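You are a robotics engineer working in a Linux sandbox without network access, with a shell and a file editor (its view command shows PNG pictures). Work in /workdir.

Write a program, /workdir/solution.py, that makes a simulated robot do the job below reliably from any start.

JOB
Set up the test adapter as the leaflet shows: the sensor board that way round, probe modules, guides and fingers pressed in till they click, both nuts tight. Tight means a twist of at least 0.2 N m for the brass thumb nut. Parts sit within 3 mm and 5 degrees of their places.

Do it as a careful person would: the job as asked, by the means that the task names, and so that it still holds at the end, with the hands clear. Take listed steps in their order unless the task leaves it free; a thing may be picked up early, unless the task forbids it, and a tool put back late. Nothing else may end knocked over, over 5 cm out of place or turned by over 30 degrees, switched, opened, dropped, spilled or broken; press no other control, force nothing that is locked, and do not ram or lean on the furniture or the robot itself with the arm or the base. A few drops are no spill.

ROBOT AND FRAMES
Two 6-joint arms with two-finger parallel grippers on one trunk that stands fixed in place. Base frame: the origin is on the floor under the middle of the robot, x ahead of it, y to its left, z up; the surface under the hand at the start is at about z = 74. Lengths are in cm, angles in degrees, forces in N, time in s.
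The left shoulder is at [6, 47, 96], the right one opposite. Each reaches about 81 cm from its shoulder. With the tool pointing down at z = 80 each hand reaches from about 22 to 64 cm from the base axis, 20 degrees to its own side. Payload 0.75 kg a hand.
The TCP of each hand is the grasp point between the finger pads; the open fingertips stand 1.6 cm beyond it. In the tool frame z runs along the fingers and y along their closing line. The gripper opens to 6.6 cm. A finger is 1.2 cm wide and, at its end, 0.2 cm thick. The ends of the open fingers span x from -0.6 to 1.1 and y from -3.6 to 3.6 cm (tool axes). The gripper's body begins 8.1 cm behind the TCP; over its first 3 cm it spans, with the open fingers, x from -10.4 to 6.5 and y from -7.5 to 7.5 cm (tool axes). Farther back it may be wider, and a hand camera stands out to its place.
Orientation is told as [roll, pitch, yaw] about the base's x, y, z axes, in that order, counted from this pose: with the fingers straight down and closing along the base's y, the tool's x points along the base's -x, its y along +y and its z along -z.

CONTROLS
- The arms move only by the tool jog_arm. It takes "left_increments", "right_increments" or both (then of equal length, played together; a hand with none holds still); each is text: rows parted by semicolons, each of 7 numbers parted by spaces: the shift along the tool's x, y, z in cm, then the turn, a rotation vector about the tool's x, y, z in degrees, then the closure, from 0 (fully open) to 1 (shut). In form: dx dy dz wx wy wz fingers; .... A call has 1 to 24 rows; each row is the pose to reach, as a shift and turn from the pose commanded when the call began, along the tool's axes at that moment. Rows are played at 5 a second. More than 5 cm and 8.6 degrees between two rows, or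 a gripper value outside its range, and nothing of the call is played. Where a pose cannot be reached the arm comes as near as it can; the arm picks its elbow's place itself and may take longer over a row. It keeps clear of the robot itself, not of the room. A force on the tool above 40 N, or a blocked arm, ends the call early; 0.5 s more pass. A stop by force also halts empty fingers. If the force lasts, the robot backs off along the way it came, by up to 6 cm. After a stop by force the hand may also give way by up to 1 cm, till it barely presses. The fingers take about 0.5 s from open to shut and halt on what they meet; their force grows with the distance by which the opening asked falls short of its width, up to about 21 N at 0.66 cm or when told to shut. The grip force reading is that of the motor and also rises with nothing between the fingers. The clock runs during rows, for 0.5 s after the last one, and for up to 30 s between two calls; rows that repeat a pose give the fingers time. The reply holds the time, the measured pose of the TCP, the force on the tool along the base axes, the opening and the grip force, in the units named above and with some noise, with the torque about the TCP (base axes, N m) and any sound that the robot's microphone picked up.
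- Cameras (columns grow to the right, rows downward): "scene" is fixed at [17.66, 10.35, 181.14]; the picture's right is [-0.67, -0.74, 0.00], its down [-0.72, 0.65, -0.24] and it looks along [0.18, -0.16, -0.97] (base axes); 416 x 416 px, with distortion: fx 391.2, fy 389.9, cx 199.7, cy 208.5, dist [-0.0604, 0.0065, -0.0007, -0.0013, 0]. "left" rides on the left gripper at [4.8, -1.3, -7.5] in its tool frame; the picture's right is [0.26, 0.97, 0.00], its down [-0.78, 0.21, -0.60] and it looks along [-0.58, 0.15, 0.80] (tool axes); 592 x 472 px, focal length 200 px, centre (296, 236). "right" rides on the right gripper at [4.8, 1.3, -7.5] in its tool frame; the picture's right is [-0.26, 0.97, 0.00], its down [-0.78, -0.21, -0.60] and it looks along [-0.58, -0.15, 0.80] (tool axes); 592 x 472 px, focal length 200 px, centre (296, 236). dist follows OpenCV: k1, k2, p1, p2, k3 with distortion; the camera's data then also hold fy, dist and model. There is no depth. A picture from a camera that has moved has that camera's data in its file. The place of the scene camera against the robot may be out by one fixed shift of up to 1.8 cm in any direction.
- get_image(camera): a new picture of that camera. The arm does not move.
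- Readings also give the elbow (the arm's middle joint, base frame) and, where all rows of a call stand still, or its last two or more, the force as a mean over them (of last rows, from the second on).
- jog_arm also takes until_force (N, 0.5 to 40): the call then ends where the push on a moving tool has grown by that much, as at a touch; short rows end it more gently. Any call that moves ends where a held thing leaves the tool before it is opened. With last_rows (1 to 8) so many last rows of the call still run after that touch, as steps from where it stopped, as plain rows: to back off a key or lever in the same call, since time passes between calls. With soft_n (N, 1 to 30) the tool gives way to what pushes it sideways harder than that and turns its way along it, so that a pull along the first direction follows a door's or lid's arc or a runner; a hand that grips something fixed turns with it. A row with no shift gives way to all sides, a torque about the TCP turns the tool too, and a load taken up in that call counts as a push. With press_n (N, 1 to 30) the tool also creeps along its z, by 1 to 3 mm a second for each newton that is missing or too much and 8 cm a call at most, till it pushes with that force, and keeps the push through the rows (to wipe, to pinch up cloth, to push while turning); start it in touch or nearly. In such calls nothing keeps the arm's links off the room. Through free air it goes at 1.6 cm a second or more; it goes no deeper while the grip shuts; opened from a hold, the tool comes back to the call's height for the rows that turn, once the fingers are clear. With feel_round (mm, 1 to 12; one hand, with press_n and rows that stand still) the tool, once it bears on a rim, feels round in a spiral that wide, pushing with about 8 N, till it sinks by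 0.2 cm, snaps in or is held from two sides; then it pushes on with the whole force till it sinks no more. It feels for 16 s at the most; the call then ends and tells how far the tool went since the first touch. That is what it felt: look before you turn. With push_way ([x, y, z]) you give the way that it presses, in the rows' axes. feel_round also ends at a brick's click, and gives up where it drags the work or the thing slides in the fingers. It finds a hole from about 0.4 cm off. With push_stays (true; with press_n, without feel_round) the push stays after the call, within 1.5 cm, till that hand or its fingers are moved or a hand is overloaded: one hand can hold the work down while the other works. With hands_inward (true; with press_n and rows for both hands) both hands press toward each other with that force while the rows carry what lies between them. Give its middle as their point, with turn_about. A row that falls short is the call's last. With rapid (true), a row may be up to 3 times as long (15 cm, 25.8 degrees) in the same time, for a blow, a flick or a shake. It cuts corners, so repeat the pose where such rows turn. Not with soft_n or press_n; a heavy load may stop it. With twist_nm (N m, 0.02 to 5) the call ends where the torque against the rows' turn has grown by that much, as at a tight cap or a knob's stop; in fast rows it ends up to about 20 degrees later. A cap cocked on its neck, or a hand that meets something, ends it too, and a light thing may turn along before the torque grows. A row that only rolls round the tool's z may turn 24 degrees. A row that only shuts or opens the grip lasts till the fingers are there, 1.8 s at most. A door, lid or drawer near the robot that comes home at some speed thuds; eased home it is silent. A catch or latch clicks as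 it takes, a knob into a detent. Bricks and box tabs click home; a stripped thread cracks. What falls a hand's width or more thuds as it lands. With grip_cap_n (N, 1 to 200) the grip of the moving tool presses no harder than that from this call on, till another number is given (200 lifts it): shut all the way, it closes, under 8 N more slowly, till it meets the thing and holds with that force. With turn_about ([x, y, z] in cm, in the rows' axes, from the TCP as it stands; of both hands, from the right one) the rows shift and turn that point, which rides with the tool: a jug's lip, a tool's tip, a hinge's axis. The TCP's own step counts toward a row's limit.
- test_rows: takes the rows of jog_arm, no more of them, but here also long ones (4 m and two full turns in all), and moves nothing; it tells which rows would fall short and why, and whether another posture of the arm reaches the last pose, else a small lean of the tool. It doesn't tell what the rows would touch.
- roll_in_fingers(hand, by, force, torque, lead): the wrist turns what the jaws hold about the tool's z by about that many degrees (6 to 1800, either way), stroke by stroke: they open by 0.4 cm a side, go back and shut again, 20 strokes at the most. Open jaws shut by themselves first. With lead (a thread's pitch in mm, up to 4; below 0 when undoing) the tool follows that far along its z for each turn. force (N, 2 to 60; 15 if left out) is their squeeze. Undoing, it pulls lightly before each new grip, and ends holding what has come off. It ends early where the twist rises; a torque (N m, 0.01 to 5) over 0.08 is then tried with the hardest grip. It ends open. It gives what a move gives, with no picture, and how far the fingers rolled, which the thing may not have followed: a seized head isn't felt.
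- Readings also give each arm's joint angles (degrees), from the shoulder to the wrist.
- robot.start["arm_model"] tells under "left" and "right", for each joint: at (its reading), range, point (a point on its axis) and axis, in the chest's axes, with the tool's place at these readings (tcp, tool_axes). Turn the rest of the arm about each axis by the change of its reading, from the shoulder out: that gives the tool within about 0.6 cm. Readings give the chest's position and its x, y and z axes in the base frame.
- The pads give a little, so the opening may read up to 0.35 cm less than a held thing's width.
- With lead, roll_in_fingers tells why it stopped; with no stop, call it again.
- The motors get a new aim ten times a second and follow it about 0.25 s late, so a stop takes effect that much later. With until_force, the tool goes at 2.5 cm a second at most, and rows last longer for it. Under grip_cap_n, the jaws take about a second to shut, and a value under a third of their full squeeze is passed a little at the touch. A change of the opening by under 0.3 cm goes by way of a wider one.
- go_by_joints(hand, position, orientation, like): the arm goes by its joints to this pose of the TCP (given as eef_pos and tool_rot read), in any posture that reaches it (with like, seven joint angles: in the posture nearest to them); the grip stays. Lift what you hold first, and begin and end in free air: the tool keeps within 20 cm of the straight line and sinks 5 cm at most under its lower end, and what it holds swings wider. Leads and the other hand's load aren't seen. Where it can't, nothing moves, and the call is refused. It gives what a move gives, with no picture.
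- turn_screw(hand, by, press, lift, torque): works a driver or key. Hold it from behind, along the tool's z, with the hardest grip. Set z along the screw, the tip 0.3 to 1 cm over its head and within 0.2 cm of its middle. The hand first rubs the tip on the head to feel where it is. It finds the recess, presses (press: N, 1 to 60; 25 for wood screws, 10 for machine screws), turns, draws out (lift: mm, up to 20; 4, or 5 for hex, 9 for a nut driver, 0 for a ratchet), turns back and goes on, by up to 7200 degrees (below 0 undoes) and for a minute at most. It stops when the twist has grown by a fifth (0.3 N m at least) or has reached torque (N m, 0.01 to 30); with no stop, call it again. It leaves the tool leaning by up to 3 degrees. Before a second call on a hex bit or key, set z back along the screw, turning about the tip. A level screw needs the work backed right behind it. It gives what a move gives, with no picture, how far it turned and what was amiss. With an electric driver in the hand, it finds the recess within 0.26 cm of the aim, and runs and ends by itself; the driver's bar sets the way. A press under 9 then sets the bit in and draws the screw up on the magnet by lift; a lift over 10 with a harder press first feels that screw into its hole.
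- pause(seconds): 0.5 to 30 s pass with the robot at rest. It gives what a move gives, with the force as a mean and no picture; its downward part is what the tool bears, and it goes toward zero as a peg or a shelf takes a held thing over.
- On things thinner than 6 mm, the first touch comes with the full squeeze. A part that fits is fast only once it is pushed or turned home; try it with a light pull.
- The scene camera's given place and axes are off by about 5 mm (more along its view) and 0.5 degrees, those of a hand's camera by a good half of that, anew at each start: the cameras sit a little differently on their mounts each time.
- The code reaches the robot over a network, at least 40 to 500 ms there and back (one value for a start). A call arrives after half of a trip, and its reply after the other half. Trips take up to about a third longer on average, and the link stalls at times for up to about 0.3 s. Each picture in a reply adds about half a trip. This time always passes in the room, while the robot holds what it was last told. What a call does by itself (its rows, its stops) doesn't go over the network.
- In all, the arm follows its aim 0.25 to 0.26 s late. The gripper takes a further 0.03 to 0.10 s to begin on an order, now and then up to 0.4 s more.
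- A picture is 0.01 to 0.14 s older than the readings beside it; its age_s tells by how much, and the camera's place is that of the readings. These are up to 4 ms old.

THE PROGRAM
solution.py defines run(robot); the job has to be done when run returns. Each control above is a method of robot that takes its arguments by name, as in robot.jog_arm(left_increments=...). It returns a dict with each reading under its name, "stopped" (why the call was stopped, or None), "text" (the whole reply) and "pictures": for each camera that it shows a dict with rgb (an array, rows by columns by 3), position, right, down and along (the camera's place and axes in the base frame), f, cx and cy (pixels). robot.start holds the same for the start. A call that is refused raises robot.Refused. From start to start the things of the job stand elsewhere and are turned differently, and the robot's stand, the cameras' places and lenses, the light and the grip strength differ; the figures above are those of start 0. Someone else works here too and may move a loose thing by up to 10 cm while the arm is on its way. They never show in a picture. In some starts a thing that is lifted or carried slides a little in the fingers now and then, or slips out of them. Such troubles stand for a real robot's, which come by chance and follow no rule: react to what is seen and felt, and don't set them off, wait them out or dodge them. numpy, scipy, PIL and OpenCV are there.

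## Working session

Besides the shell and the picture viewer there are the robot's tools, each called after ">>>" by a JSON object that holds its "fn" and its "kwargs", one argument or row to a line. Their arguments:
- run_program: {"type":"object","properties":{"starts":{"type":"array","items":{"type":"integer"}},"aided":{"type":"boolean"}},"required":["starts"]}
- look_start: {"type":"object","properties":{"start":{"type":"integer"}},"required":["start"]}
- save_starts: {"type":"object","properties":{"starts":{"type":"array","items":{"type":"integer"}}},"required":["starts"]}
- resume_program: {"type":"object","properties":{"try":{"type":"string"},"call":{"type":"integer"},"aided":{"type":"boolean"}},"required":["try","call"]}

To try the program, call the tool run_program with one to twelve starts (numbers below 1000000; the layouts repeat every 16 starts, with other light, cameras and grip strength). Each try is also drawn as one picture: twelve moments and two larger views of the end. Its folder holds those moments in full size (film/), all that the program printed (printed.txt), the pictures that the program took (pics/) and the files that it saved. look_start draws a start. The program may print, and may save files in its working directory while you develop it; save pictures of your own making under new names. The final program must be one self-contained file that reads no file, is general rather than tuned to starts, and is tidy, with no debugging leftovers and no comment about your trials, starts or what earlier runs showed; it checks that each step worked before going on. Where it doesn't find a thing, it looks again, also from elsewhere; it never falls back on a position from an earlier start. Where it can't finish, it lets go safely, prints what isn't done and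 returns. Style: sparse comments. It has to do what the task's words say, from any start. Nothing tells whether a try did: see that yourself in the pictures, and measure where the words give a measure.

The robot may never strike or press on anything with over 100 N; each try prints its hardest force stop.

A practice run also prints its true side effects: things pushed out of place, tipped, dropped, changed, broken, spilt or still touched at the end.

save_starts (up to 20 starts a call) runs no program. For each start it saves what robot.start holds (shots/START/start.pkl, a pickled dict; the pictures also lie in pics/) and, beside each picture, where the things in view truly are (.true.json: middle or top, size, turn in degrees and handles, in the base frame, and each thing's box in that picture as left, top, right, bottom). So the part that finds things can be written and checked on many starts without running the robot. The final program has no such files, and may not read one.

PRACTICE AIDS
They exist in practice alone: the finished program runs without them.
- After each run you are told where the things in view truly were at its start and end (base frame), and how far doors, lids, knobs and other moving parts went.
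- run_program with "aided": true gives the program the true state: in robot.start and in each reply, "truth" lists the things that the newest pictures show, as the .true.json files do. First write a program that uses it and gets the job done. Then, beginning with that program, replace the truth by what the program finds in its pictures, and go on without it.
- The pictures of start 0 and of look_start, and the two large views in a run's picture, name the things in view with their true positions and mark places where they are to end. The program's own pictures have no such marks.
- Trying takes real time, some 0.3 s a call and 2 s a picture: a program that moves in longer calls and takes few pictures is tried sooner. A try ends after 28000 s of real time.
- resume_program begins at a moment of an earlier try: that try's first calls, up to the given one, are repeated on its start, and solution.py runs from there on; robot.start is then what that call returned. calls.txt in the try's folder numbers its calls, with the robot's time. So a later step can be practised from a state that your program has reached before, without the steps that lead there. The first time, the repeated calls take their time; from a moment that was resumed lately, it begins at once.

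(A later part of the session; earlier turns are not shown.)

```bash
cd /workdir && cat src/a_geom.py src/c_arm.py src/d_parts.py
```

```text
"""Assembles the test adapter with two soft arms, guided by the hand cameras."""
import re

import cv2
import numpy as np
from scipy.optimize import linear_sum_assignment
from scipy.spatial import ConvexHull
from scipy.spatial.transform import Rotation

UP = np.array([0.0, 0.0, 1.0])
DOWN = np.diag([-1.0, 1.0, -1.0])
TABLE = 74.0


# ---------------------------------------------------------------- geometry

def rot(vector):
    return cv2.Rodrigues(np.radians(np.asarray(vector, float)))[0]


def unrot(matrix):
    return Rotation.from_matrix(matrix).as_rotvec(degrees=True)


def rx(angle):
    return rot([angle, 0, 0])


def ry(angle):
    return rot([0, angle, 0])


def rz(angle):
    return rot([0, 0, angle])


def frame(place=(0, 0, 0), turn=None):
    T = np.eye(4)
    T[:3, 3] = place
    if turn is not None:
        T[:3, :3] = turn
    return T


def inv(T):
    return frame(-T[:3, :3].T @ T[:3, 3], T[:3, :3].T)


def apply(T, points):
    return np.asarray(points, float) @ T[:3, :3].T + T[:3, 3]


def shifted(T, by):
    return frame(by) @ T


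def nudge(T, step):
    """T shifted and turned along its own axes."""
    return T @ frame(step[:3], rot(step[3:]))


def between(A, B):
    """The step with which nudge(A, step) is B."""
    D = inv(A) @ B
    return np.r_[D[:3, 3], unrot(D[:3, :3])]


def norm(v):
    return float(np.linalg.norm(v))


def unit(v):
    return np.asarray(v, float) / max(norm(v), 1e-9)


def corners(xs, ys, zs):
    return np.array([(x, y, z) for x in xs for y in ys for z in zs], float)


def wrap(angle, period=360.0):
    return (angle + period / 2) % period - period / 2


def yaw_of(T):
    return float(np.degrees(np.arctan2(T[1, 0] - T[0, 1], T[0, 0] + T[1, 1])))


def lean_of(T):
    return float(np.degrees(np.arccos(np.clip(T[2, 2], -1, 1))))


def leaning(heading, tilt, spin=0.0):
    """Tool axes: fingers tilted from straight down toward the heading, then spun."""
    return rz(heading) @ ry(-tilt) @ rz(spin) @ DOWN


# -------------------------------------------------------------- kinematics

SHOULDER = np.array([6.0, -47.0, 96.0])
UPPER, FORE, HAND = np.array([5.955, 0.0, 30.0]), 30.0, 19.98
MIRROR = np.diag([1.0, -1.0, 1.0, 1.0])
FLANGE = ry(-90) @ DOWN


def sided(side, T):
    return MIRROR @ T @ MIRROR if side == 'left' else T


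def forward(side, q):
    upper = rz(q[0]) @ ry(q[1])
    fore = upper @ ry(q[2] - 90)
    R = fore @ rx(q[3]) @ ry(q[4]) @ rx(q[5]) @ FLANGE
    return sided(side, frame(SHOULDER + upper @ UPPER + fore[:, 0] * FORE + R[:, 2] * HAND, R))


def jacobian(side, q):
    """The tool's shift (cm) and turn (degrees) along the base's axes, per degree of each joint."""
    T = forward(side, q)
    moved = [forward(side, q + 0.01 * e) for e in np.eye(6)]
    return np.array([np.r_[M[:3, 3] - T[:3, 3], unrot(M[:3, :3] @ T[:3, :3].T)] for M in moved]).T / 0.01


def wrist_of(side, T):
    T = sided(side, T)
    return T[:3, 3] - HAND * T[:3, 2] - SHOULDER


def arm_joints(w):
    """Waist, shoulder and elbow for a place of the wrist, told from the shoulder."""
    a, d = norm(UPPER), norm(w)
    crank = np.degrees(np.arctan2(UPPER[0], UPPER[2]))
    bend = np.degrees(np.arccos(np.clip((d * d - a * a - FORE ** 2) / (2 * a * FORE), -1, 1)))
    rise = np.degrees(np.arcsin(w[2] / d) + np.arccos(np.clip((d * d + a * a - FORE ** 2) / (2 * a * d), -1, 1)))
    return np.array([np.degrees(np.arctan2(w[1], w[0])), 90 - crank - rise, bend + crank])


def joints_for(side, T, near=None):
    """Joint angles for a pose: the wrist nearest to near, or else with the least forearm roll."""
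    q = arm_joints(wrist_of(side, T))
    E = (rz(q[0]) @ ry(q[1] + q[2] - 90)).T @ sided(side, T)[:3, :3] @ FLANGE.T
    w = np.degrees([np.arctan2(E[1, 0], -E[2, 0]), np.arccos(np.clip(E[0, 0], -1, 1)), np.arctan2(E[0, 1], E[0, 2])])
    other = wrap(w * [1, -1, 1] + [180, 0, 180])
    if near is None:
        return np.r_[q, w if abs(w[0]) < 115 else other]
    return np.r_[q, min((w, other), key=lambda v: norm(v - near[3:]))]


# ------------------------------------------------------------------ the hand

OPEN = 6.6
TIP = np.array([0.25, 0.0, 1.68])
BLADE = np.array([(-0.23, 0.05, 1.7), (0.75, 0.05, 1.7), (-0.23, 0.25, 1.7), (0.75, 0.25, 1.7), (2.15, 0.45, -4.0),
                  (2.15, 2.67, -4.0), (-2.65, 0.7, -5.1), (-2.4, 0.75, -5.7), (-2.0, 2.7, -5.5)])
KNUCKLE = np.array([(x, d, z) for x, z in ((2.15, -4.0), (2.5, -4.7), (2.58, -5.4), (2.3, -5.8), (0, -5.9))
                    for d in (0.55, 2.75)])
SLIDE = np.array([(x, d, z) for x in (-1.9, 1.95) for d in (0.78, 2.75) for z in (-5.8, -7.4)])


def on_finger(points, width, sign):
    return (np.asarray(points, float) + [0, width / 2, 0]) * [1, sign, 1]


def finger_edges(width):
    shape = Shape()
    for sign in (-1, 1):
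        shape.line(*on_finger([(0.71, 0.57, 1.72), (1.48, 1.97, -1.78)], width, sign))
        shape.line(*on_finger([(-0.23, 0.09, 1.72), (-2.41, 0.68, -4.28)], width, sign))
        shape.line(*on_finger([(0.71, 0.05, 1.72), (-0.23, 0.05, 1.72)], width, sign), 2.0)
    return shape


class Halt(Exception):
    """A step did not work out."""


# ------------------------------------------------------------------- the arm

STIFFNESS = np.radians([77.0, 260.0, 220.0, 48.0, 80.0, 12.0])
LIMITS = np.array([[-170, 170], [-100, 68.8], [22, 160], [-168, 168], [-100, 121], [-168, 168]])


def pose_read(reply, side):
    turn = Rotation.from_euler('xyz', reply[side + '_tool_rot'], degrees=True).as_matrix()
    return frame(reply[side + '_eef_pos'], turn @ DOWN)


def gap(A, B):
    """Shift and turn from A to B along the base's axes."""
    return np.r_[B[:3, 3] - A[:3, 3], unrot(B[:3, :3] @ A[:3, :3].T)]


class Arm:
    """One arm. Poses are true ones: the readings with the joints' offsets added.

    Friction leaves each joint a dead band round its aim; lean tells at which end of it the joint rests.
    """

    def __init__(self, robot, side, heard):
        self.robot, self.side, self.heard = robot, side, heard
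        self.nominal = inv(pose_read(robot.start, side)) @ View(robot.start['pictures'][side]).pose
        self.errors = np.zeros(12)
        self.take(robot.start)
        self.aim, self.lean, self.lost = self.q.copy(), np.zeros(6), True
        self.trim, self.closure, self.slope = np.zeros((2, 6)), 0.0, UP

    def take(self, reply):
        self.fuse(np.delete(reply[self.side + '_joint angles'], 2).astype(float), pose_read(reply, self.side))
        self.width = float(reply[self.side + '_width'])
        self.heard += re.findall('snap|pop', str(reply.get('heard')))
        self.reply = reply

    def fuse(self, q, T):
        weight = 1 / np.r_[[0.015] * 3, [0.05] * 3]
        A = np.vstack([jacobian(self.side, q) * weight[:, None], np.eye(6) / 0.08])
        self.q = q + np.linalg.lstsq(A, np.r_[gap(forward(self.side, q), T) * weight, np.zeros(6)], rcond=None)[0]

    @property
    def pose(self):
        return forward(self.side, self.q + self.errors[:6])

    def camera(self, errors=None):
        errors = self.errors if errors is None else errors
        return forward(self.side, self.q + errors[:6]) @ nudge(self.nominal, errors[6:])

    def joints(self, T, near=None):
        return joints_for(self.side, T, None if near is None else near + self.errors[:6]) - self.errors[:6]

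    def view_of(self, picture):
        view = View(picture)
        self.fuse(self.q, view.pose @ inv(self.nominal))
        view.pose = nudge(self.nominal, self.errors[6:])
        mask = np.zeros_like(view.free)
        for part in (BLADE, KNUCKLE, SLIDE):
            for sign in (-1, 1):
                outline = np.clip(view.project(on_finger(part, self.width, sign)), -5000, 5000)
                cv2.fillConvexPoly(mask, cv2.convexHull(np.rint(outline).astype(np.int32)), 1)
        view.free[cv2.dilate(mask, np.ones((7, 7), np.uint8)) > 0] = 0
        view.pose = self.camera()
        return view

    def look(self):
        return self.view_of(self.robot.get_image(camera=self.side)['pictures'][self.side])

    def band(self, q):
        """Middle and half width of each joint's dead band, which follow the arm's weight."""
        J = jacobian(self.side, q)
        elbow = 30.6 * np.sin(np.radians(q[1] + 11.2))
        wrist = norm(wrist_of(self.side, forward(self.side, q))[:2])
        sag = 0.12 + 0.02 * elbow + 0.0112 * wrist + 0.25 * max(-J[2, 4], 0)
        middle = np.array([0, -sag, -0.42, 1.1 * J[2, 3], 0.4 * J[2, 4], 0])
        return middle, np.array([0.13, 0.1 + 0.68 * sag, 0.4, 0.15, 0.19, 0.14])

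    def send(self, aims, closures=None, **options):
        start = forward(self.side, self.aim)
        closures = [self.closure] * len(aims) if closures is None else closures
        rows = ';'.join(' '.join('%.4f' % v for v in np.r_[between(start, forward(self.side, q)), c])
                        for q, c in zip(aims, closures))
        reply = self.robot.jog_arm(**{self.side + '_increments': rows}, **options)
        self.aim, self.closure = np.array(aims[-1]), closures[-1]
        self.take(reply)
        if reply['stopped'] or 'out of reach' in reply['text']:
            self.aim, self.lean, self.lost = self.q + self.band(self.q)[0], np.zeros(6), True
            return False
        return True

    def play(self, aims, **options):
        """Sends the aims in as many rows and calls as the limits ask for."""
        rows, last = [], self.aim
        for q in aims:
            step = gap(forward(self.side, last), forward(self.side, q))
            n = int(max(norm(step[:3]) / 4.5, norm(step[3:]) / 7.8, np.abs(q - last).max() / 12)) + 1
            rows += [last + (q - last) * k / n for k in range(1, n + 1)]
            last = q
        calls = -(-len(rows) // 24)
        return all(self.send(part, **options) for part in np.array_split(np.array(rows), calls))

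    def regain(self):
        """Makes the commanded pose known again; the hand must be in free air."""
        aim = self.q + self.band(self.q)[0]
        aim[2] = max(aim[2], LIMITS[2, 0] + 4)
        T = forward(self.side, aim)
        turn = Rotation.from_matrix(T[:3, :3] @ DOWN).as_euler('xyz', degrees=True)
        try:
            self.take(self.robot.go_by_joints(hand=self.side, position=T[:3, 3].tolist(), orientation=turn.tolist(),
                                              like=np.insert(aim, 2, 0).tolist()))
        except self.robot.Refused:
            return
        self.aim, self.lean, self.lost = aim, np.zeros(6), False

    def offset(self, q, lean):
        """How far the aim must lie from q for the joints to come to rest there from that side."""
        middle, half = self.band(q)
        return middle + 0.95 * half * lean + (self.trim[0] * (1 - lean) + self.trim[1] * (1 + lean)) / 2

    def follow(self, path, width=None):
        """Moves along joint angles, taking up each joint's dead band."""
        if self.lost:
            self.regain()
        aims, last, path = [], self.q, np.array(path)
        if width is not None:
            self.closure, aims = float(np.clip(1 - width / OPEN, 0, 1)), [self.aim] * 2
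        for k, q in enumerate(path):
            ahead = path[min(k + 1, len(path) - 1):] - last
            first = ahead[(np.abs(ahead) > 0.06).argmax(0), np.arange(6)]
            lean = np.where(np.abs(first) > 0.06, np.sign(first), self.lean)
            if k == 0 and (lean != self.lean)[:3].any():
                aims.append(last + 0.9 * self.offset(last, lean) + 0.1 * self.offset(last, self.lean))
            aims.append(q + self.offset(q, lean))
            self.lean, last = lean, q
        if not self.play(aims):
            raise Halt('the %s arm was stopped on its way' % self.side)

    def outward(self, T):
        return unit(np.r_[T[:2, 3] - sided(self.side, frame(SHOULDER))[:2, 3], 0])

    def slope_at(self, T):
        """A way up from T, per cm of height, along which the elbow keeps turning to one side."""
        out, q = self.outward(T), self.joints(T, self.q)
        up, near = ((self.joints(shifted(T, 0.3 * way), q) - q)[2] / 0.3 for way in (UP, -out))
        lean = max(0.0, 0.055 + (up + 0.2) / max(near, 0.5))
        if lean > 0.22 or q[2] < 33:
            lean = np.clip(-0.055 + (up - 0.2) / max(near, 0.5), -0.22, 0)
        return UP + lean * out

    def rise(self, T, height):
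        """Goes to a place over T from which every joint comes down to it from one definite side."""
        low = self.joints(T, self.q)
        step = self.joints(shifted(T, height * self.slope), low) - low
        goal = low + np.where(np.abs(step) < 0.3, np.where(step < -0.15, -0.3, 0.3), step)
        self.follow([self.q + (goal - self.q) * t for t in (0.35, 0.7, 0.9, 1.0)])

    def land(self, T):
        """Comes down the slope to T in free air; what each joint then lacks teaches the trim."""
        height, start = max(self.pose[2, 3] - T[2, 3], 0.1), self.q
        heights = np.linspace(height, 0, int(height / 0.25) + 2)
        line = np.array([self.joints(shifted(T, h * self.slope), start) for h in heights])
        aside = np.clip((heights / height - 0.4) / 0.6, 0, 1)[:, None] * (start - line[0])
        self.follow(np.clip(line + aside, np.minimum(start, line[-1]), np.maximum(start, line[-1]))[1:])
        for j in np.flatnonzero(np.abs(line[-1] - start) > 0.12):
            side = int(self.lean[j] > 0)
            self.trim[side, j] = np.clip(self.trim[side, j] + 0.4 * np.clip(line[-1, j] - self.q[j], -0.35, 0.35), -0.6, 0.6)

    def hover(self, T, point, height, tolerance):
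        """Lands over T, anew till that point of the tool lies on the slope down to it; returns how high it then is."""
        self.slope = self.slope_at(shifted(T, (height / 2 + 0.5) * UP))
        for k in range(4):
            self.rise(shifted(T, height * self.slope), 1.6)
            self.land(shifted(T, height * self.slope))
            off = apply(self.pose, point) - apply(T, point)
            dbg('   hover', off - off[2] * self.slope * [1, 1, 0], 'slant %.2f' % (self.slope @ self.outward(T)), self.reply[self.side + '_ft_force'][2])
            if norm(off - off[2] * self.slope) < tolerance + 0.02 * k:
                break
        return off[2]

    def slide(self, depth):
        """Goes on down the slope after a landing, with the joints' friction as it is."""
        step = self.joints(shifted(self.pose, -depth * self.slope), self.q) - self.q
        self.ramp(self.aim + step, int(abs(depth) / 0.25) + 1)

    def line_to(self, T, start=None, pace=2.5):
        """Joint angles along a straight line, easing in and out."""
        q = self.q if start is None else start
        A = forward(self.side, q + self.errors[:6])
        goal, step = self.joints(T, q), gap(A, T)
        return self.course(q, goal, [A[:3, 3], T[:3, 3]], pace) if norm(step[3:]) > 12 else self.straight(q, A, step, pace)

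    def straight(self, q, A, step, pace):
        n, path = int(max(norm(step[:3]) / pace, norm(step[3:]) / 4) * 1.4) + 2, []
        for t in np.sin(np.arange(1, n + 1) / n * np.pi / 2):
            q = self.joints(frame(A[:3, 3] + t * step[:3], rot(t * step[3:]) @ A[:3, :3]), q)
            q[2] = max(q[2], LIMITS[2, 0] - 2)
            path.append(q)
        return path

    def course(self, q0, q1, places, pace=3.5, turning=(0.0, 1.0)):
        """Joint angles that lead the TCP through the places while the wrist's joints turn evenly."""
        places = np.array(places)
        lengths = np.r_[0, np.cumsum(np.linalg.norm(np.diff(places, axis=0), axis=1) + 1e-6)]
        turn = np.abs(q1 - q0).max() / (turning[1] - turning[0])
        n = int(max(lengths[-1] / pace, turn / 7) * 1.25) + 3
        offsets, path, q = self.errors[:6], [], q0 + self.errors[:6]
        for s in np.arange(1, n) / n:
            t = s - 0.1 * np.sin(2 * np.pi * s)
            place = np.array([np.interp(t * lengths[-1], lengths, places[:, i]) for i in range(3)])
            q = np.r_[q[:3], (q0 + offsets + np.interp(t, turning, (0, 1)) * (q1 - q0))[3:]]
            for _ in range(12):
                wrist = wrist_of(self.side, frame(place, forward(self.side, q)[:3, :3]))
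                wrist[:2] *= min(1.0, np.sqrt(max(60.15 ** 2 - wrist[2] ** 2, 1)) / norm(wrist[:2]))
                q[:3] += 0.7 * (arm_joints(wrist) - q[:3])
            path.append(q - offsets)
        return path + [q1]

    def move(self, T, pace=2.5):
        self.follow(self.line_to(T, pace=pace))

    def way(self, T, height):
        """Joint angles that lead up to that height, across and down to T."""
        here, there = self.pose[:3, 3], T[:3, 3]
        top = [np.r_[p[:2], max(height, p[2])] for p in (here, there)]
        lengths = np.array([top[0][2] - here[2], norm(top[1] - top[0]), top[1][2] - there[2]]) + 0.5
        turning = np.cumsum(lengths)[:2] / lengths.sum() + np.array([-0.3, 0.3]) * lengths[[0, 2]] / lengths.sum()
        return self.course(self.q, self.joints(T), [here, *top, there], turning=turning)

    def fingers(self, width, rows=3):
        closure = float(np.clip(1 - width / OPEN, 0, 1))
        self.send([self.aim] * rows, [closure] * rows)

    def ramp(self, aim, rows=3):
        if not self.play([self.aim + (aim - self.aim) * k / rows for k in range(1, rows + 1)]):
            raise Halt('the %s arm was stopped while it pushed' % self.side)

    def push(self, q, down, outward, at):
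        """Aims beyond the joint angles q so that the hand, held there, bears on a point with that force.

        Only the shoulder gives; friction keeps the other joints from wandering.
        """
        J, force = jacobian(self.side, q + self.errors[:6]), outward * self.outward(self.pose) - down * UP
        moment = np.cross(at - self.pose[:3, 3], force)
        load = (np.degrees(J[:3].T @ force) + J[3:].T @ moment) / 100 / STIFFNESS
        self.lean = np.eye(6)[1]
        self.ramp(q + self.offset(q, self.lean) + load, 2)


class Rig:
    """Learns the joints' offsets, the cameras' mounts and the base plate's place from pictures of the plate."""

    def __init__(self, arms, base):
        self.arms = arms
        own = np.r_[0.5, 0.5, 0.5, 3.5, 3.5, 3.5, 0.3, 0.3, 0.35, 0.25, 0.25, 0.25]
        self.state = np.r_[np.zeros(24), base[:3, 3], yaw_of(base)]
        self.cov = np.diag(np.r_[own, own, 1.2, 1.2, 0.03, 2.5] ** 2)

    def base(self, state=None):
        state = self.state if state is None else state
        return frame(state[24:27], rz(state[27]))

    def own(self, arm, state):
        k = 12 * self.arms.index(arm)
        return state[k:k + 12]

    def linear(self, seen):
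        now = seen(self.state)
        return now, np.array([between(now, seen(self.state + 0.01 * e)) for e in np.eye(28)]).T / 0.01

    def update(self, seen, measured, noise):
        start = self.state
        for _ in range(2):
            now, H = self.linear(seen)
            gain = self.cov @ H.T @ np.linalg.inv(H @ self.cov @ H.T + noise)
            self.state = start + gain @ (between(now, measured) + H @ (self.state - start))
        self.cov = self.cov - gain @ H @ self.cov
        for arm in self.arms:
            arm.errors = self.own(arm, self.state).copy()

    def doubt(self, arm, T):
        """Covariance of a thing's pose as this arm's camera would tell it."""
        H = self.linear(lambda state: inv(arm.camera(self.own(arm, state))) @ T)[1]
        return H @ self.cov @ H.T

    def learn_mount(self, arm, picture):
        view = View(picture)
        view.pose, T = np.eye(4), inv(arm.nominal)
        weak = carried(spread([0.4] * 3, [0.3] * 3), T)
        fit = locate(view, finger_edges(arm.width), T, weak)
        if fit.share > 0.75:
            self.update(lambda state: inv(nudge(arm.nominal, self.own(arm, state)[6:])), fit.pose,
                        np.linalg.inv(fit.info) + np.diag(np.square([0.02, 0.02, 0.02, 0.1, 0.1, 0.1])))
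        return fit.share > 0.75

    def learn_base(self, arm, view, shape, others=()):
        """Fits the base plate in this view; returns its pose there, or None."""
        def seen(state):
            return inv(arm.camera(self.own(arm, state))) @ self.base(state)

        flex = carried(spread([0.07] * 3, [0.12] * 3), inv(arm.pose) @ self.base())
        H = self.linear(seen)[1]
        cov = H @ self.cov @ H.T + np.linalg.inv(flex)
        search = locate if np.sqrt(np.diag(cov)[:3].max()) > 0.2 else lambda *a: refine(*a[:3], *a[2:], (4, 3, 2, 2))
        fit = search(view, shape, self.base(), np.linalg.inv(2 * cov), others)
        if fit.share < 0.45 or fit.count < 25:
            return None
        measured = inv(view.pose) @ fit.pose
        self.update(seen, measured, 2 * np.linalg.inv(fit.info) + np.linalg.inv(flex))
        view.pose = arm.camera()
        return view.pose @ measured


# ----------------------------------------------------------------- the parts
# Each frame has x across the thing, y along it to the left, and z = 0 at the face it rests on.

STUD, STUD_TOP = 9.5, 8.4
SHORT, PLATE, TALL, BRIDGE = 1.8, 0.8, 3.0, 1.0


def base_shape():
    shape = Shape().box((0, 0), (8.97, 22.92), -2.2, 0, foot=0, sides=0.4)
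    for k in range(6):
        shape.rect((0, (2.5 - k) * 1.9), (2.01, 1.23), 0, 0.7)
    for i in (-1, 1):
        shape.drum((0, i * STUD), 0.395, 0, 6.5, top=0, foot=0.5).drum((0, i * STUD), 0.36, 6.5, STUD_TOP, foot=0)
        shape.box((0, i * 12.57), (2.38, 2.2), -2.2, -1.7, foot=0, sides=0)
    return shape


def module_shape():
    shape = Shape().box((0, 0), (2.59, 1.49), 0, 1.39, top=0.5).box((0, 0), (1.8, 1.0), -0.67, 0, top=0)
    return shape.solid((0, 0), (1.6, 0.6), 1.39, 2.5)


def guide_shape():
    shape = Shape().solid((0, 0), (3.2, 1.2), 0, 1.06).solid((0, 0), (3.2, 0.46), 0, 1.6)
    shape.box((0, 0), (2.0, 0.6), -0.6, 0, top=0)
    outline = [(-0.6, 0), (-0.6, 1.06), (-0.23, 1.6), (0.23, 1.6), (0.6, 1.06), (0.6, 0)]
    for k, (y, z) in enumerate(outline):
        shape.line((-1.6, y, z), (1.6, y, z), 1.0 if z < 0.5 else 0.6)
        for x in (-1.6, 1.6):
            shape.line((x, y, z), (x, *outline[k - 1]))
    return shape


def sleeve_shape(height):
    return Shape().drum((0, 0), 0.88, 0, height).ring((0, 0), 0.455, height, 0.6)


def nut_shape():
    return Shape().drum((0, 0), 1.25, 0.4, 1.4).drum((0, 0), 0.75, 0, 0.4, 0, 0, 0).ring((0, 0), 0.42, 1.4, 0.6)


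def carrier_shape():
    shape = Shape().box((0, 0), (5.57, 21.6), 0, PLATE, foot=0.6).rect((0, 0), (3.08, 11.58), PLATE)
    shape.boxes.clear()
    for i in (-1, 1):
        shape.solid((0, i * 8.28), (5.6, 5.04), 0, PLATE).solid((i * 2.17, 0), (1.26, 12.0), 0, PLATE)
        shape.rect((0, i * 6.83), (2.05, 0.7), PLATE).ring((0, i * STUD), 0.46, PLATE)
        shape.line((i * 2.81, -6.1, 1.25), (i * 2.81, 6.1, 1.25), 0.4).solid((i * 2.6, 0), (0.4, 12.3), PLATE, 1.2)
    return shape


def board_shape():
    shape = Shape().box((0, 0), (4.6, 12.4), 0, 0.16, foot=0.3, sides=0)
    return shape.box((0, 0), (2.39, 3.0), 0.16, 1.56, foot=0.6).box((0, -5.42), (3.17, 0.79), 0.16, 1.16)


def bridge_shape():
    shape = Shape().box((0, 0), (3.6, 21.6), 0, BRIDGE, foot=0.6)
    for y, radius in ((-STUD, 0.43), (-4.2, 0.32), (0, 0.32), (4.2, 0.32), (STUD, 0.43)):
        shape.ring((0, y), radius, BRIDGE)
    return shape


def pin_shape(length):
    shape = Shape().drum((0, 0), 0.78, 0, 1.4, foot=0.7).drum((0, 0), 0.28, 0.55 - length, 0, top=0, foot=0)
    return shape.drum((0, 0), 0.1, -length, 0.55 - length, top=0, sides=2.0, foot=1.0, flare=0.18)


def tray_shape():
    return Shape().box((0, 0), (9.97, 17.95), 0, 1.2, foot=0.6)


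def block_shape():
    return Shape().box((0, 0), (5.0, 12.0), 0, 4.2, foot=0.6)


def leaflet_shape():
    shape = Shape()
    for k in range(3):
        shape.solid((0.4 + 3.5 * k, 0), (0.6, 42), 7 * k, 7 * k + 7)
    return shape
```

```bash
cd /workdir && cat src/b_vision.py src/b_wcolour.py
```

```text
# ------------------------------------------------------- edge-based vision

class Shape:
    """A part as the camera sees it: edges to match and solids that hide them."""

    def __init__(self):
        self.lines, self.rings, self.rods, self.boxes, self.drums = [], [], [], [], []

    def line(self, a, b, weight=1.0):
        self.lines.append(np.r_[a, b, weight])
        return self

    def rect(self, centre, size, z, weight=1.0):
        corners = [(centre[0] + i * size[0] / 2, centre[1] + j * size[1] / 2, z)
                   for i, j in ((-1, -1), (1, -1), (1, 1), (-1, 1))]
        for k in range(4):
            self.line(corners[k], corners[k - 1], weight)
        return self

    def solid(self, centre, size, z0, z1):
        self.boxes.append(np.array([[centre[0] - size[0] / 2, centre[1] - size[1] / 2, z0],
                                    [centre[0] + size[0] / 2, centre[1] + size[1] / 2, z1]]))
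        return self

    def box(self, centre, size, z0, z1, top=1.0, sides=1.0, foot=1.0):
        if top:
            self.rect(centre, size, z1, top)
        if foot:
            self.rect(centre, size, z0, foot)
        for i in (-1, 1) if sides else ():
            for j in (-1, 1):
                x, y = centre[0] + i * size[0] / 2, centre[1] + j * size[1] / 2
                self.line((x, y, z0), (x, y, z1), sides)
        return self.solid(centre, size, z0, z1)

    def ring(self, centre, radius, z, weight=1.0):
        self.rings.append(np.r_[centre, z, radius, weight])
        return self

    def drum(self, centre, radius, z0, z1, top=1.0, sides=1.0, foot=1.0, flare=0.0):
        if top:
            self.ring(centre, radius + flare, z1, top)
        if foot:
            self.ring(centre, radius, z0, foot)
        if sides:
            self.rods.append(np.r_[centre, z0, z1, radius, flare, sides])
        self.drums.append(np.r_[centre, z0, z1, radius])
        return self

    def add(self, other, at=(0, 0, 0), weight=1.0):
        x, y, z = at
        if weight:
            self.lines += [(v + [x, y, z, x, y, z, 0]) * [1, 1, 1, 1, 1, 1, weight] for v in other.lines]
            self.rings += [(v + [x, y, z, 0, 0]) * [1, 1, 1, 1, weight] for v in other.rings]
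            self.rods += [(v + [x, y, z, z, 0, 0, 0]) * [1, 1, 1, 1, 1, 1, weight] for v in other.rods]
        self.boxes += [v + [x, y, z] for v in other.boxes]
        self.drums += [v + [x, y, z, z, 0] for v in other.drums]
        return self

    def samples(self, eye, pitch):
        """Edge points, tangents and weights, about pitch radians apart as seen from the eye."""
        lines = list(self.lines)
        for x, y, z0, z1, r, flare, w in self.rods:
            d, level = eye[:2] - (x, y), r + flare * (eye[2] - z0) / (z1 - z0)
            if norm(d) > abs(level) * 1.05:
                for s in (-1, 1):
                    a = np.arctan2(d[1], d[0]) + s * np.arccos(level / norm(d))
                    out = np.array([np.cos(a), np.sin(a)])
                    lines.append(np.r_[(x, y) + r * out, z0, (x, y) + (r + flare) * out, z1, w])
        out = []
        if lines:
            L = np.array(lines)
            a, d = L[:, :3], L[:, 3:6] - L[:, :3]
            sight = a + d / 2 - eye
            span = np.linalg.norm(np.cross(d, sight), axis=1) / (sight ** 2).sum(1)
            count = np.clip((span / pitch).astype(int), 0, 60)
            k = np.repeat(np.arange(len(L)), count)
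            t = (np.arange(len(k)) - np.repeat(np.cumsum(count) - count, count) + 0.75) / (count[k] + 0.5)
            out.append(np.c_[a[k] + d[k] * t[:, None], d[k] / np.linalg.norm(d[k], axis=1)[:, None], L[k, 6]])
        for x, y, z, r, w in self.rings:
            n = int(np.clip(2 * np.pi * r / norm(eye - (x, y, z)) / pitch, 8, 80))
            c, s = np.cos(np.arange(n) * 2 * np.pi / n), np.sin(np.arange(n) * 2 * np.pi / n)
            out.append(np.c_[x + r * c, y + r * s, np.full(n, z), -s, c, np.zeros(n), np.full(n, w)])
        out = np.vstack(out)
        return out[:, :3], out[:, 3:6], out[:, 6]

    def hides(self, eye, points, grow):
        """Which points lie behind the solids, grown by that much."""
        ray = points - eye
        ray = np.where(np.abs(ray) < 1e-9, 1e-9, ray)
        hidden = np.zeros(len(points), bool)
        if self.boxes:
            B = np.array(self.boxes)
            t0 = (B[:, None, 0] - grow - eye) / ray
            t1 = (B[:, None, 1] + grow - eye) / ray
            enter, leave = np.minimum(t0, t1).max(2), np.maximum(t0, t1).min(2)
            hidden |= ((enter < leave) & (enter < 1) & (leave > 0)).any(0)
        for x, y, z0, z1, r in self.drums:
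            o = eye[:2] - (x, y)
            a, b = (ray[:, :2] ** 2).sum(1), ray[:, :2] @ o
            root = np.sqrt(np.maximum(b * b - a * (o @ o - (r + grow) ** 2), 0))
            t0, t1 = (z0 - grow - eye[2]) / ray[:, 2], (z1 + grow - eye[2]) / ray[:, 2]
            enter = np.maximum((-b - root) / a, np.minimum(t0, t1))
            leave = np.minimum((-b + root) / a, np.maximum(t0, t1))
            hidden |= (enter < leave) & (enter < 1) & (leave > 0)
        return hidden


class View:
    """One picture; pose is the camera's frame (right, down, along)."""

    def __init__(self, picture):
        self.rgb = np.ascontiguousarray(picture['rgb'][:, :, :3])
        self.image = cv2.GaussianBlur(self.rgb.astype(np.float32), (0, 0), 0.6)
        self.light = cv2.GaussianBlur((self.rgb.astype(np.float32) / 255) ** 2.2, (0, 0), 0.6)
        self.focal = np.array([picture['f'], picture.get('fy', picture['f'])], float)
        self.centre = np.array([picture['cx'], picture['cy']], float) - 0.5
        self.dist = picture.get('dist')
        u, _, vt = np.linalg.svd(np.array([picture['right'], picture['down'], picture['along']], float).T)
        self.pose = frame(picture['position'], u @ vt)
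        self.free = np.zeros(self.rgb.shape[:2], np.uint8)
        self.free[3:-3, 3:-3] = 1

    def pixels(self, local):
        xy = local[..., :2] / np.maximum(local[..., 2:], 0.3)
        if self.dist is not None:
            k1, k2, p1, p2, k3 = self.dist
            x, y = np.clip(xy[..., 0], -1.2, 1.2), np.clip(xy[..., 1], -1.2, 1.2)
            r2 = x * x + y * y
            k = 1 + r2 * (k1 + r2 * (k2 + r2 * k3))
            xy = np.stack([x * k + 2 * p1 * x * y + p2 * (r2 + 2 * x * x),
                           y * k + p1 * (r2 + 2 * y * y) + 2 * p2 * x * y], -1)
        return xy * self.focal + self.centre

    def project(self, points):
        return self.pixels(apply(inv(self.pose), points))

    def sees(self, uv):
        h, w = self.free.shape
        uv = np.rint(uv).astype(int)
        return self.free[np.clip(uv[..., 1], 0, h - 1), np.clip(uv[..., 0], 0, w - 1)] > 0


def read(image, uv):
    uv = np.asarray(uv, np.float32)
    return cv2.remap(image, uv[..., 0], uv[..., 1], cv2.INTER_LINEAR, borderMode=cv2.BORDER_REPLICATE)


class Fit:
    """A fitted pose, its information matrix, and how well the picture bears it out."""

    def __init__(self, pose, info, share, count):
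        self.pose, self.info, self.share, self.count = pose, info, share, count


def visible_edges(view, shape, T, others=(), pitch=4.0):
    eye = apply(inv(T), view.pose[:3, 3])
    points, tangents, weights = shape.samples(eye, pitch / view.focal[0])
    local = apply(inv(view.pose) @ T, points)
    keep = (local[:, 2] > 1.5) & view.sees(view.pixels(local))
    points, tangents, weights = points[keep], tangents[keep], weights[keep]
    keep = ~shape.hides(eye, points, -0.025)
    for other, place in others:
        keep &= ~other.hides(apply(inv(place), view.pose[:3, 3]), apply(inv(place) @ T, points), 0.08)
    return points[keep], tangents[keep], weights[keep]


def edge_normals(view, C, points, tangents):
    uv = view.pixels(apply(C, points))
    along = view.pixels(apply(C, points + 0.02 * tangents)) - uv
    along /= np.maximum(np.linalg.norm(along, axis=1), 1e-9)[:, None]
    return uv, along[:, ::-1] * [1, -1]


def edge_offsets(view, uv, normals, reach):
    """Distance to the likeliest image edge along each normal, and its strength.

    The lens blurs light, not pixel values, so an edge lies where the light changes fastest.
    """
    steps = np.arange(-reach - 2, reach + 2.01, 0.5)
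    spots = uv[:, None] + steps[None, :, None] * normals[:, None]
    side = (normals[:, ::-1] * [1, -1])[:, None] * 1.3
    light = sum(read(view.light, spots + k * side) for k in (-1, 0, 1)) / 3
    g = np.sqrt(((light[:, 4:] - light[:, :-4]) ** 2).mean(2)) * view.sees(spots[:, 2:-2])
    level = ((light[:, 5:-1] + light[:, 1:-5]).mean(2) / 2 + 1e-4) ** (1 / 2.2)
    size = g[:, 1:-1] * 58 / (level + 0.02) ** 1.2 / (0.35 + 1.7 * level)
    peak = (g[:, 1:-1] >= g[:, :-2]) & (g[:, 1:-1] > g[:, 2:]) & (g[:, :-2] > 0) & (g[:, 2:] > 0)
    merit = peak * size / (size + 8) * np.exp(-0.5 * (steps[3:-3] / (0.7 * reach)) ** 2)
    k, n = merit.argmax(1), np.arange(len(g))
    a, b, c = g[n, k], g[n, k + 1], g[n, k + 2]
    offset = steps[k + 3] + 0.25 * np.clip((a - c) / np.minimum(a - 2 * b + c, -1e-9), -1, 1)
    return offset, np.where(merit.max(1) > 0, np.clip((size[n, k] - 1.2) / 4, 0, 1), 0)


def edge_jacobian(view, C, points, normals):
    """Change of the edge offsets per cm and degree along the shape's own axes."""
    local = apply(C, points)
    n = normals * view.focal
    g = np.c_[n, -(n * local[:, :2]).sum(1) / local[:, 2]] / local[:, 2:] @ C[:3, :3]
    return np.c_[g, np.radians(np.cross(points, g))]


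def refine(view, shape, T, prior, info, others=(), reaches=(6, 4, 3, 2, 2)):
    """Pulls the shape onto the picture's edges; prior and info say what was known."""
    share, count, total = 0.0, 0, info
    for reach in reaches:
        points, tangents, weights = visible_edges(view, shape, T, others)
        if len(points) < 6:
            return Fit(T, info, 0.0, 0)
        C = inv(view.pose) @ T
        uv, normals = edge_normals(view, C, points, tangents)
        offset, strength = edge_offsets(view, uv, normals, reach)
        J = edge_jacobian(view, C, points, normals)
        back, step = between(T, prior), np.zeros(6)
        for scale in (reach, reach / 2, max(reach / 4, 0.6), max(reach / 4, 0.6)):
            w = 0.7 * weights * strength / (1 + ((offset - J @ step) / scale) ** 2) ** 2
            total = J.T @ (J * w[:, None]) + info
            step = np.linalg.solve(total, J.T @ (w * offset) + info @ back)
        T = nudge(T, step)
        hit = weights * strength * np.exp(-0.5 * ((offset - J @ step) / 0.8) ** 2)
        share, count = float(hit.sum() / weights.sum()), float(hit.sum())
    return Fit(T, total, share, count)


def spread(*sigmas):
    return np.diag(1 / np.square(np.hstack(sigmas).astype(float)))


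def carried(info, D):
    """Information about a frame, told along the axes of the frame D within it."""
    R, p = D[:3, :3], D[:3, 3]
    A = np.zeros((6, 6))
    A[:3, :3] = A[3:, 3:] = R
    A[:3, 3:] = np.radians(np.cross(p, R.T).T)
    return A.T @ info @ A


def edge_field(view):
    """Per direction, how well an edge of that direction is borne out near each pixel."""
    if not hasattr(view, 'field'):
        dx, dy = (cv2.Sobel(view.image, cv2.CV_32F, i, 1 - i, scale=1 / 8) for i in (1, 0))
        xx, xy, yy = (dx * dx).mean(2), (dx * dy).mean(2), (dy * dy).mean(2)
        size = np.sqrt(xx + yy) / (0.35 + view.image.mean(2) / 150)
        angle = 0.5 * np.arctan2(2 * xy, xx - yy)
        strength = np.clip((size - 1.2) / 5, 0, 1)
        view.field = np.array([
            cv2.GaussianBlur(cv2.dilate((strength * np.cos(angle - k * np.pi / 12) ** 12).astype(np.float32),
                                        np.ones((3, 3), np.uint8)), (0, 0), 1.2) for k in range(12)])
        view.field[:, view.free == 0] = 0.3
    return view.field


def locate(view, shape, prior, info, others=(), tries=3):
    """Searches the prior's range for the pose whose edges match best, then refines it."""
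    points, tangents, weights = visible_edges(view, shape, prior, others, pitch=6.0)
    if len(points) < 6:
        return Fit(prior, info, 0.0, 0)
    field, rng = edge_field(view), np.random.default_rng(1)
    pick = rng.permutation(len(points))[:160]
    points, tangents, weights = points[pick], tangents[pick], weights[pick]
    C = inv(view.pose) @ prior
    normals = edge_normals(view, C, points, tangents)[1]
    bins = np.rint(np.arctan2(normals[:, 1], normals[:, 0]) * 12 / np.pi).astype(int) % 12
    root = np.linalg.cholesky(np.linalg.inv(info))

    def merit(z):
        steps = z @ root.T
        turns = Rotation.from_rotvec(steps[:, 3:], degrees=True).as_matrix()
        uv = np.rint(view.pixels(apply(C, points @ turns.transpose(0, 2, 1) + steps[:, None, :3]))).astype(int)
        found = field[bins, np.clip(uv[..., 1], 0, field.shape[1] - 1), np.clip(uv[..., 0], 0, field.shape[2] - 1)]
        return found @ weights / weights.sum() - 0.004 * (z ** 2).sum(1)

    z = np.vstack([np.zeros(6), rng.normal(size=(1500, 6))])
    z = z[np.argsort(-merit(z))[:24]]
    for width in (0.4, 0.3, 0.2, 0.12, 0.07):
        trial = z[:, None] + width * rng.normal(size=(len(z), 40, 6))
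        trial[:, 0] = z
        scores = merit(trial.reshape(-1, 6)).reshape(len(z), -1)
        z = trial[np.arange(len(z)), scores.argmax(1)][np.argsort(-scores.max(1))]
    starts = [prior]
    for candidate in z:
        T = nudge(prior, root @ candidate)
        gaps = [np.abs(view.project(apply(T, points)) - view.project(apply(S, points))).mean() for S in starts]
        if min(gaps) > 1.5 and len(starts) <= tries:
            starts.append(T)
    fits = [refine(view, shape, T, prior, info, others, (5, 3, 2, 2)) for T in starts]
    return max(fits, key=lambda f: f.share * min(1.0, f.count / max(g.count for g in fits) + 0.2 if f.count else 0)
               - 0.003 * between(prior, f.pose) @ info @ between(prior, f.pose))


# ----------------------------------------------------- colour-based vision
# Colours are told against the green mat, which takes out the light and the camera's cast.

HUES = {'red': (-6, 0.35), 'brown': (-43, 0.25), 'orange': (-42, 0.6), 'yellow': (-79, 0.38), 'green': (-149, 0.48),
        'blue': (117, 0.26)}


def step_up(value, low, high):
    return np.clip((value - low) / (high - low), 0, 1)


def shade(view, colour):
    """How much each pixel looks like that colour."""
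    if not hasattr(view, 'tones'):
        log = np.log(view.image + 8)
        some = log[::4, ::4].reshape(-1, 3)
        green = (some[:, 1] > some[:, 0] + 0.12) & (some[:, 1] > some[:, 2] - 0.02) & (some[:, 1] > 3.9)
        log -= np.median(some[green], 0) if green.sum() > 50 else np.log([112, 145, 122]).astype(np.float32)
        view.tones, view.shades = (log[..., 0] - log[..., 1], log[..., 2] - log[..., 1], log.mean(2)), {}
    if colour not in view.shades:
        red, blue, light = view.tones
        depth = np.hypot(red - 0.23, blue - 0.14)
        if colour in HUES:
            hue, least = HUES[colour]
            off = wrap(np.degrees(np.arctan2(blue - 0.14, red - 0.23)) - hue)
            likeness = step_up(depth, 0.7 * least, 1.2 * least) * step_up(np.abs(off), 30, 15)
        elif colour == 'mat':
            likeness = step_up(np.hypot(red, blue), 0.17, 0.1) * step_up(light, -0.9, -0.65)
        elif colour == 'black':
            likeness = step_up(light, -0.3, -0.6) * step_up(depth, 0.3, 0.18)
        else:
            likeness = step_up(light, *((0.0, 0.25) if colour == 'white' else (-0.75, -0.5))) * step_up(depth, 0.21, 0.13)
        view.shades[colour] = np.where(view.free > 0, likeness, 0.3).astype(np.float32)
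    return view.shades[colour]


def tint(view, colour, points):
    """The mean likeness to a colour at the points (last but one axis)."""
    uv = view.project(points)
    flat = uv.reshape(-1, uv.shape[-2], 2)
    found = [read(shade(view, colour), part) for part in np.array_split(flat, len(flat) // 30000 + 1)]
    return np.vstack(found).mean(1).reshape(uv.shape[:-2])


def patch(centre, size, z, count=(3, 3)):
    xs, ys = (c + s * ((np.arange(n) + 0.5) / n - 0.5) for c, s, n in zip(centre, size, count))
    return corners(xs, ys, (z,))


def rim(centre, size, z, count=16):
    turn = (np.arange(count) + 0.5) * 2 * np.pi / count
    way = np.c_[np.cos(turn), np.sin(turn)]
    return np.c_[centre + way / np.abs(way).max(1)[:, None] * size / 2, np.full(count, z)]


def likeness(view, spots, places, turn):
    """How well a pattern of coloured spots, turned like that, fits at each of the places."""
    total = 0.0
    for colour, points, weight in spots:
        found = tint(view, colour, places[:, None] + points @ turn.T)
        total = total + (weight * found if weight > 0 else -weight * (1 - found))
    return total / sum(abs(weight) for _, _, weight in spots)


def hunt(view, spots, area, z, yaws, count=1):
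    """The poses in an area (middle, half size) at which a pattern fits best, with their scores."""
    colour, points, _ = spots[0]
    size = np.ptp(points[:, :2], axis=0).max()
    pitch = float(np.clip(size / 7, 0.35, 1.2))
    places = corners(*(np.arange(c - h, c + h + 1e-6, pitch) for c, h in zip(*area)), (z,))
    places = places[tint(view, colour, places[:, None] + np.vstack([points[::3] @ rz(a).T for a in (0, 60, 120)])) > 0.2]
    if not len(places):
        return []
    scores = np.array([likeness(view, spots, places, rz(yaw)) for yaw in yaws])
    found, around = [], corners((-1, 0, 1), (-1, 0, 1), (0,))
    while len(found) < count and scores.max() > 0.35:
        i, k = np.unravel_index(scores.argmax(), scores.shape)
        place, yaw, turn = places[k], yaws[i], np.ptp(yaws[:2]) / 2
        for scale in (0.6, 0.4, 0.25, 0.15):
            near, turns = place + around * pitch * scale, yaw + turn * scale * np.array([0, -2, 2])
            tried = np.array([likeness(view, spots, near, rz(a)) for a in turns])
            i, k = np.unravel_index(tried.argmax(), tried.shape)
            place, yaw = near[k], turns[i]
        found.append((float(tried.max()), frame(place, rz(yaw))))
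        scores[:, np.linalg.norm(places - place, axis=1) < max(1.6, size / 2)] = 0
    return found
```

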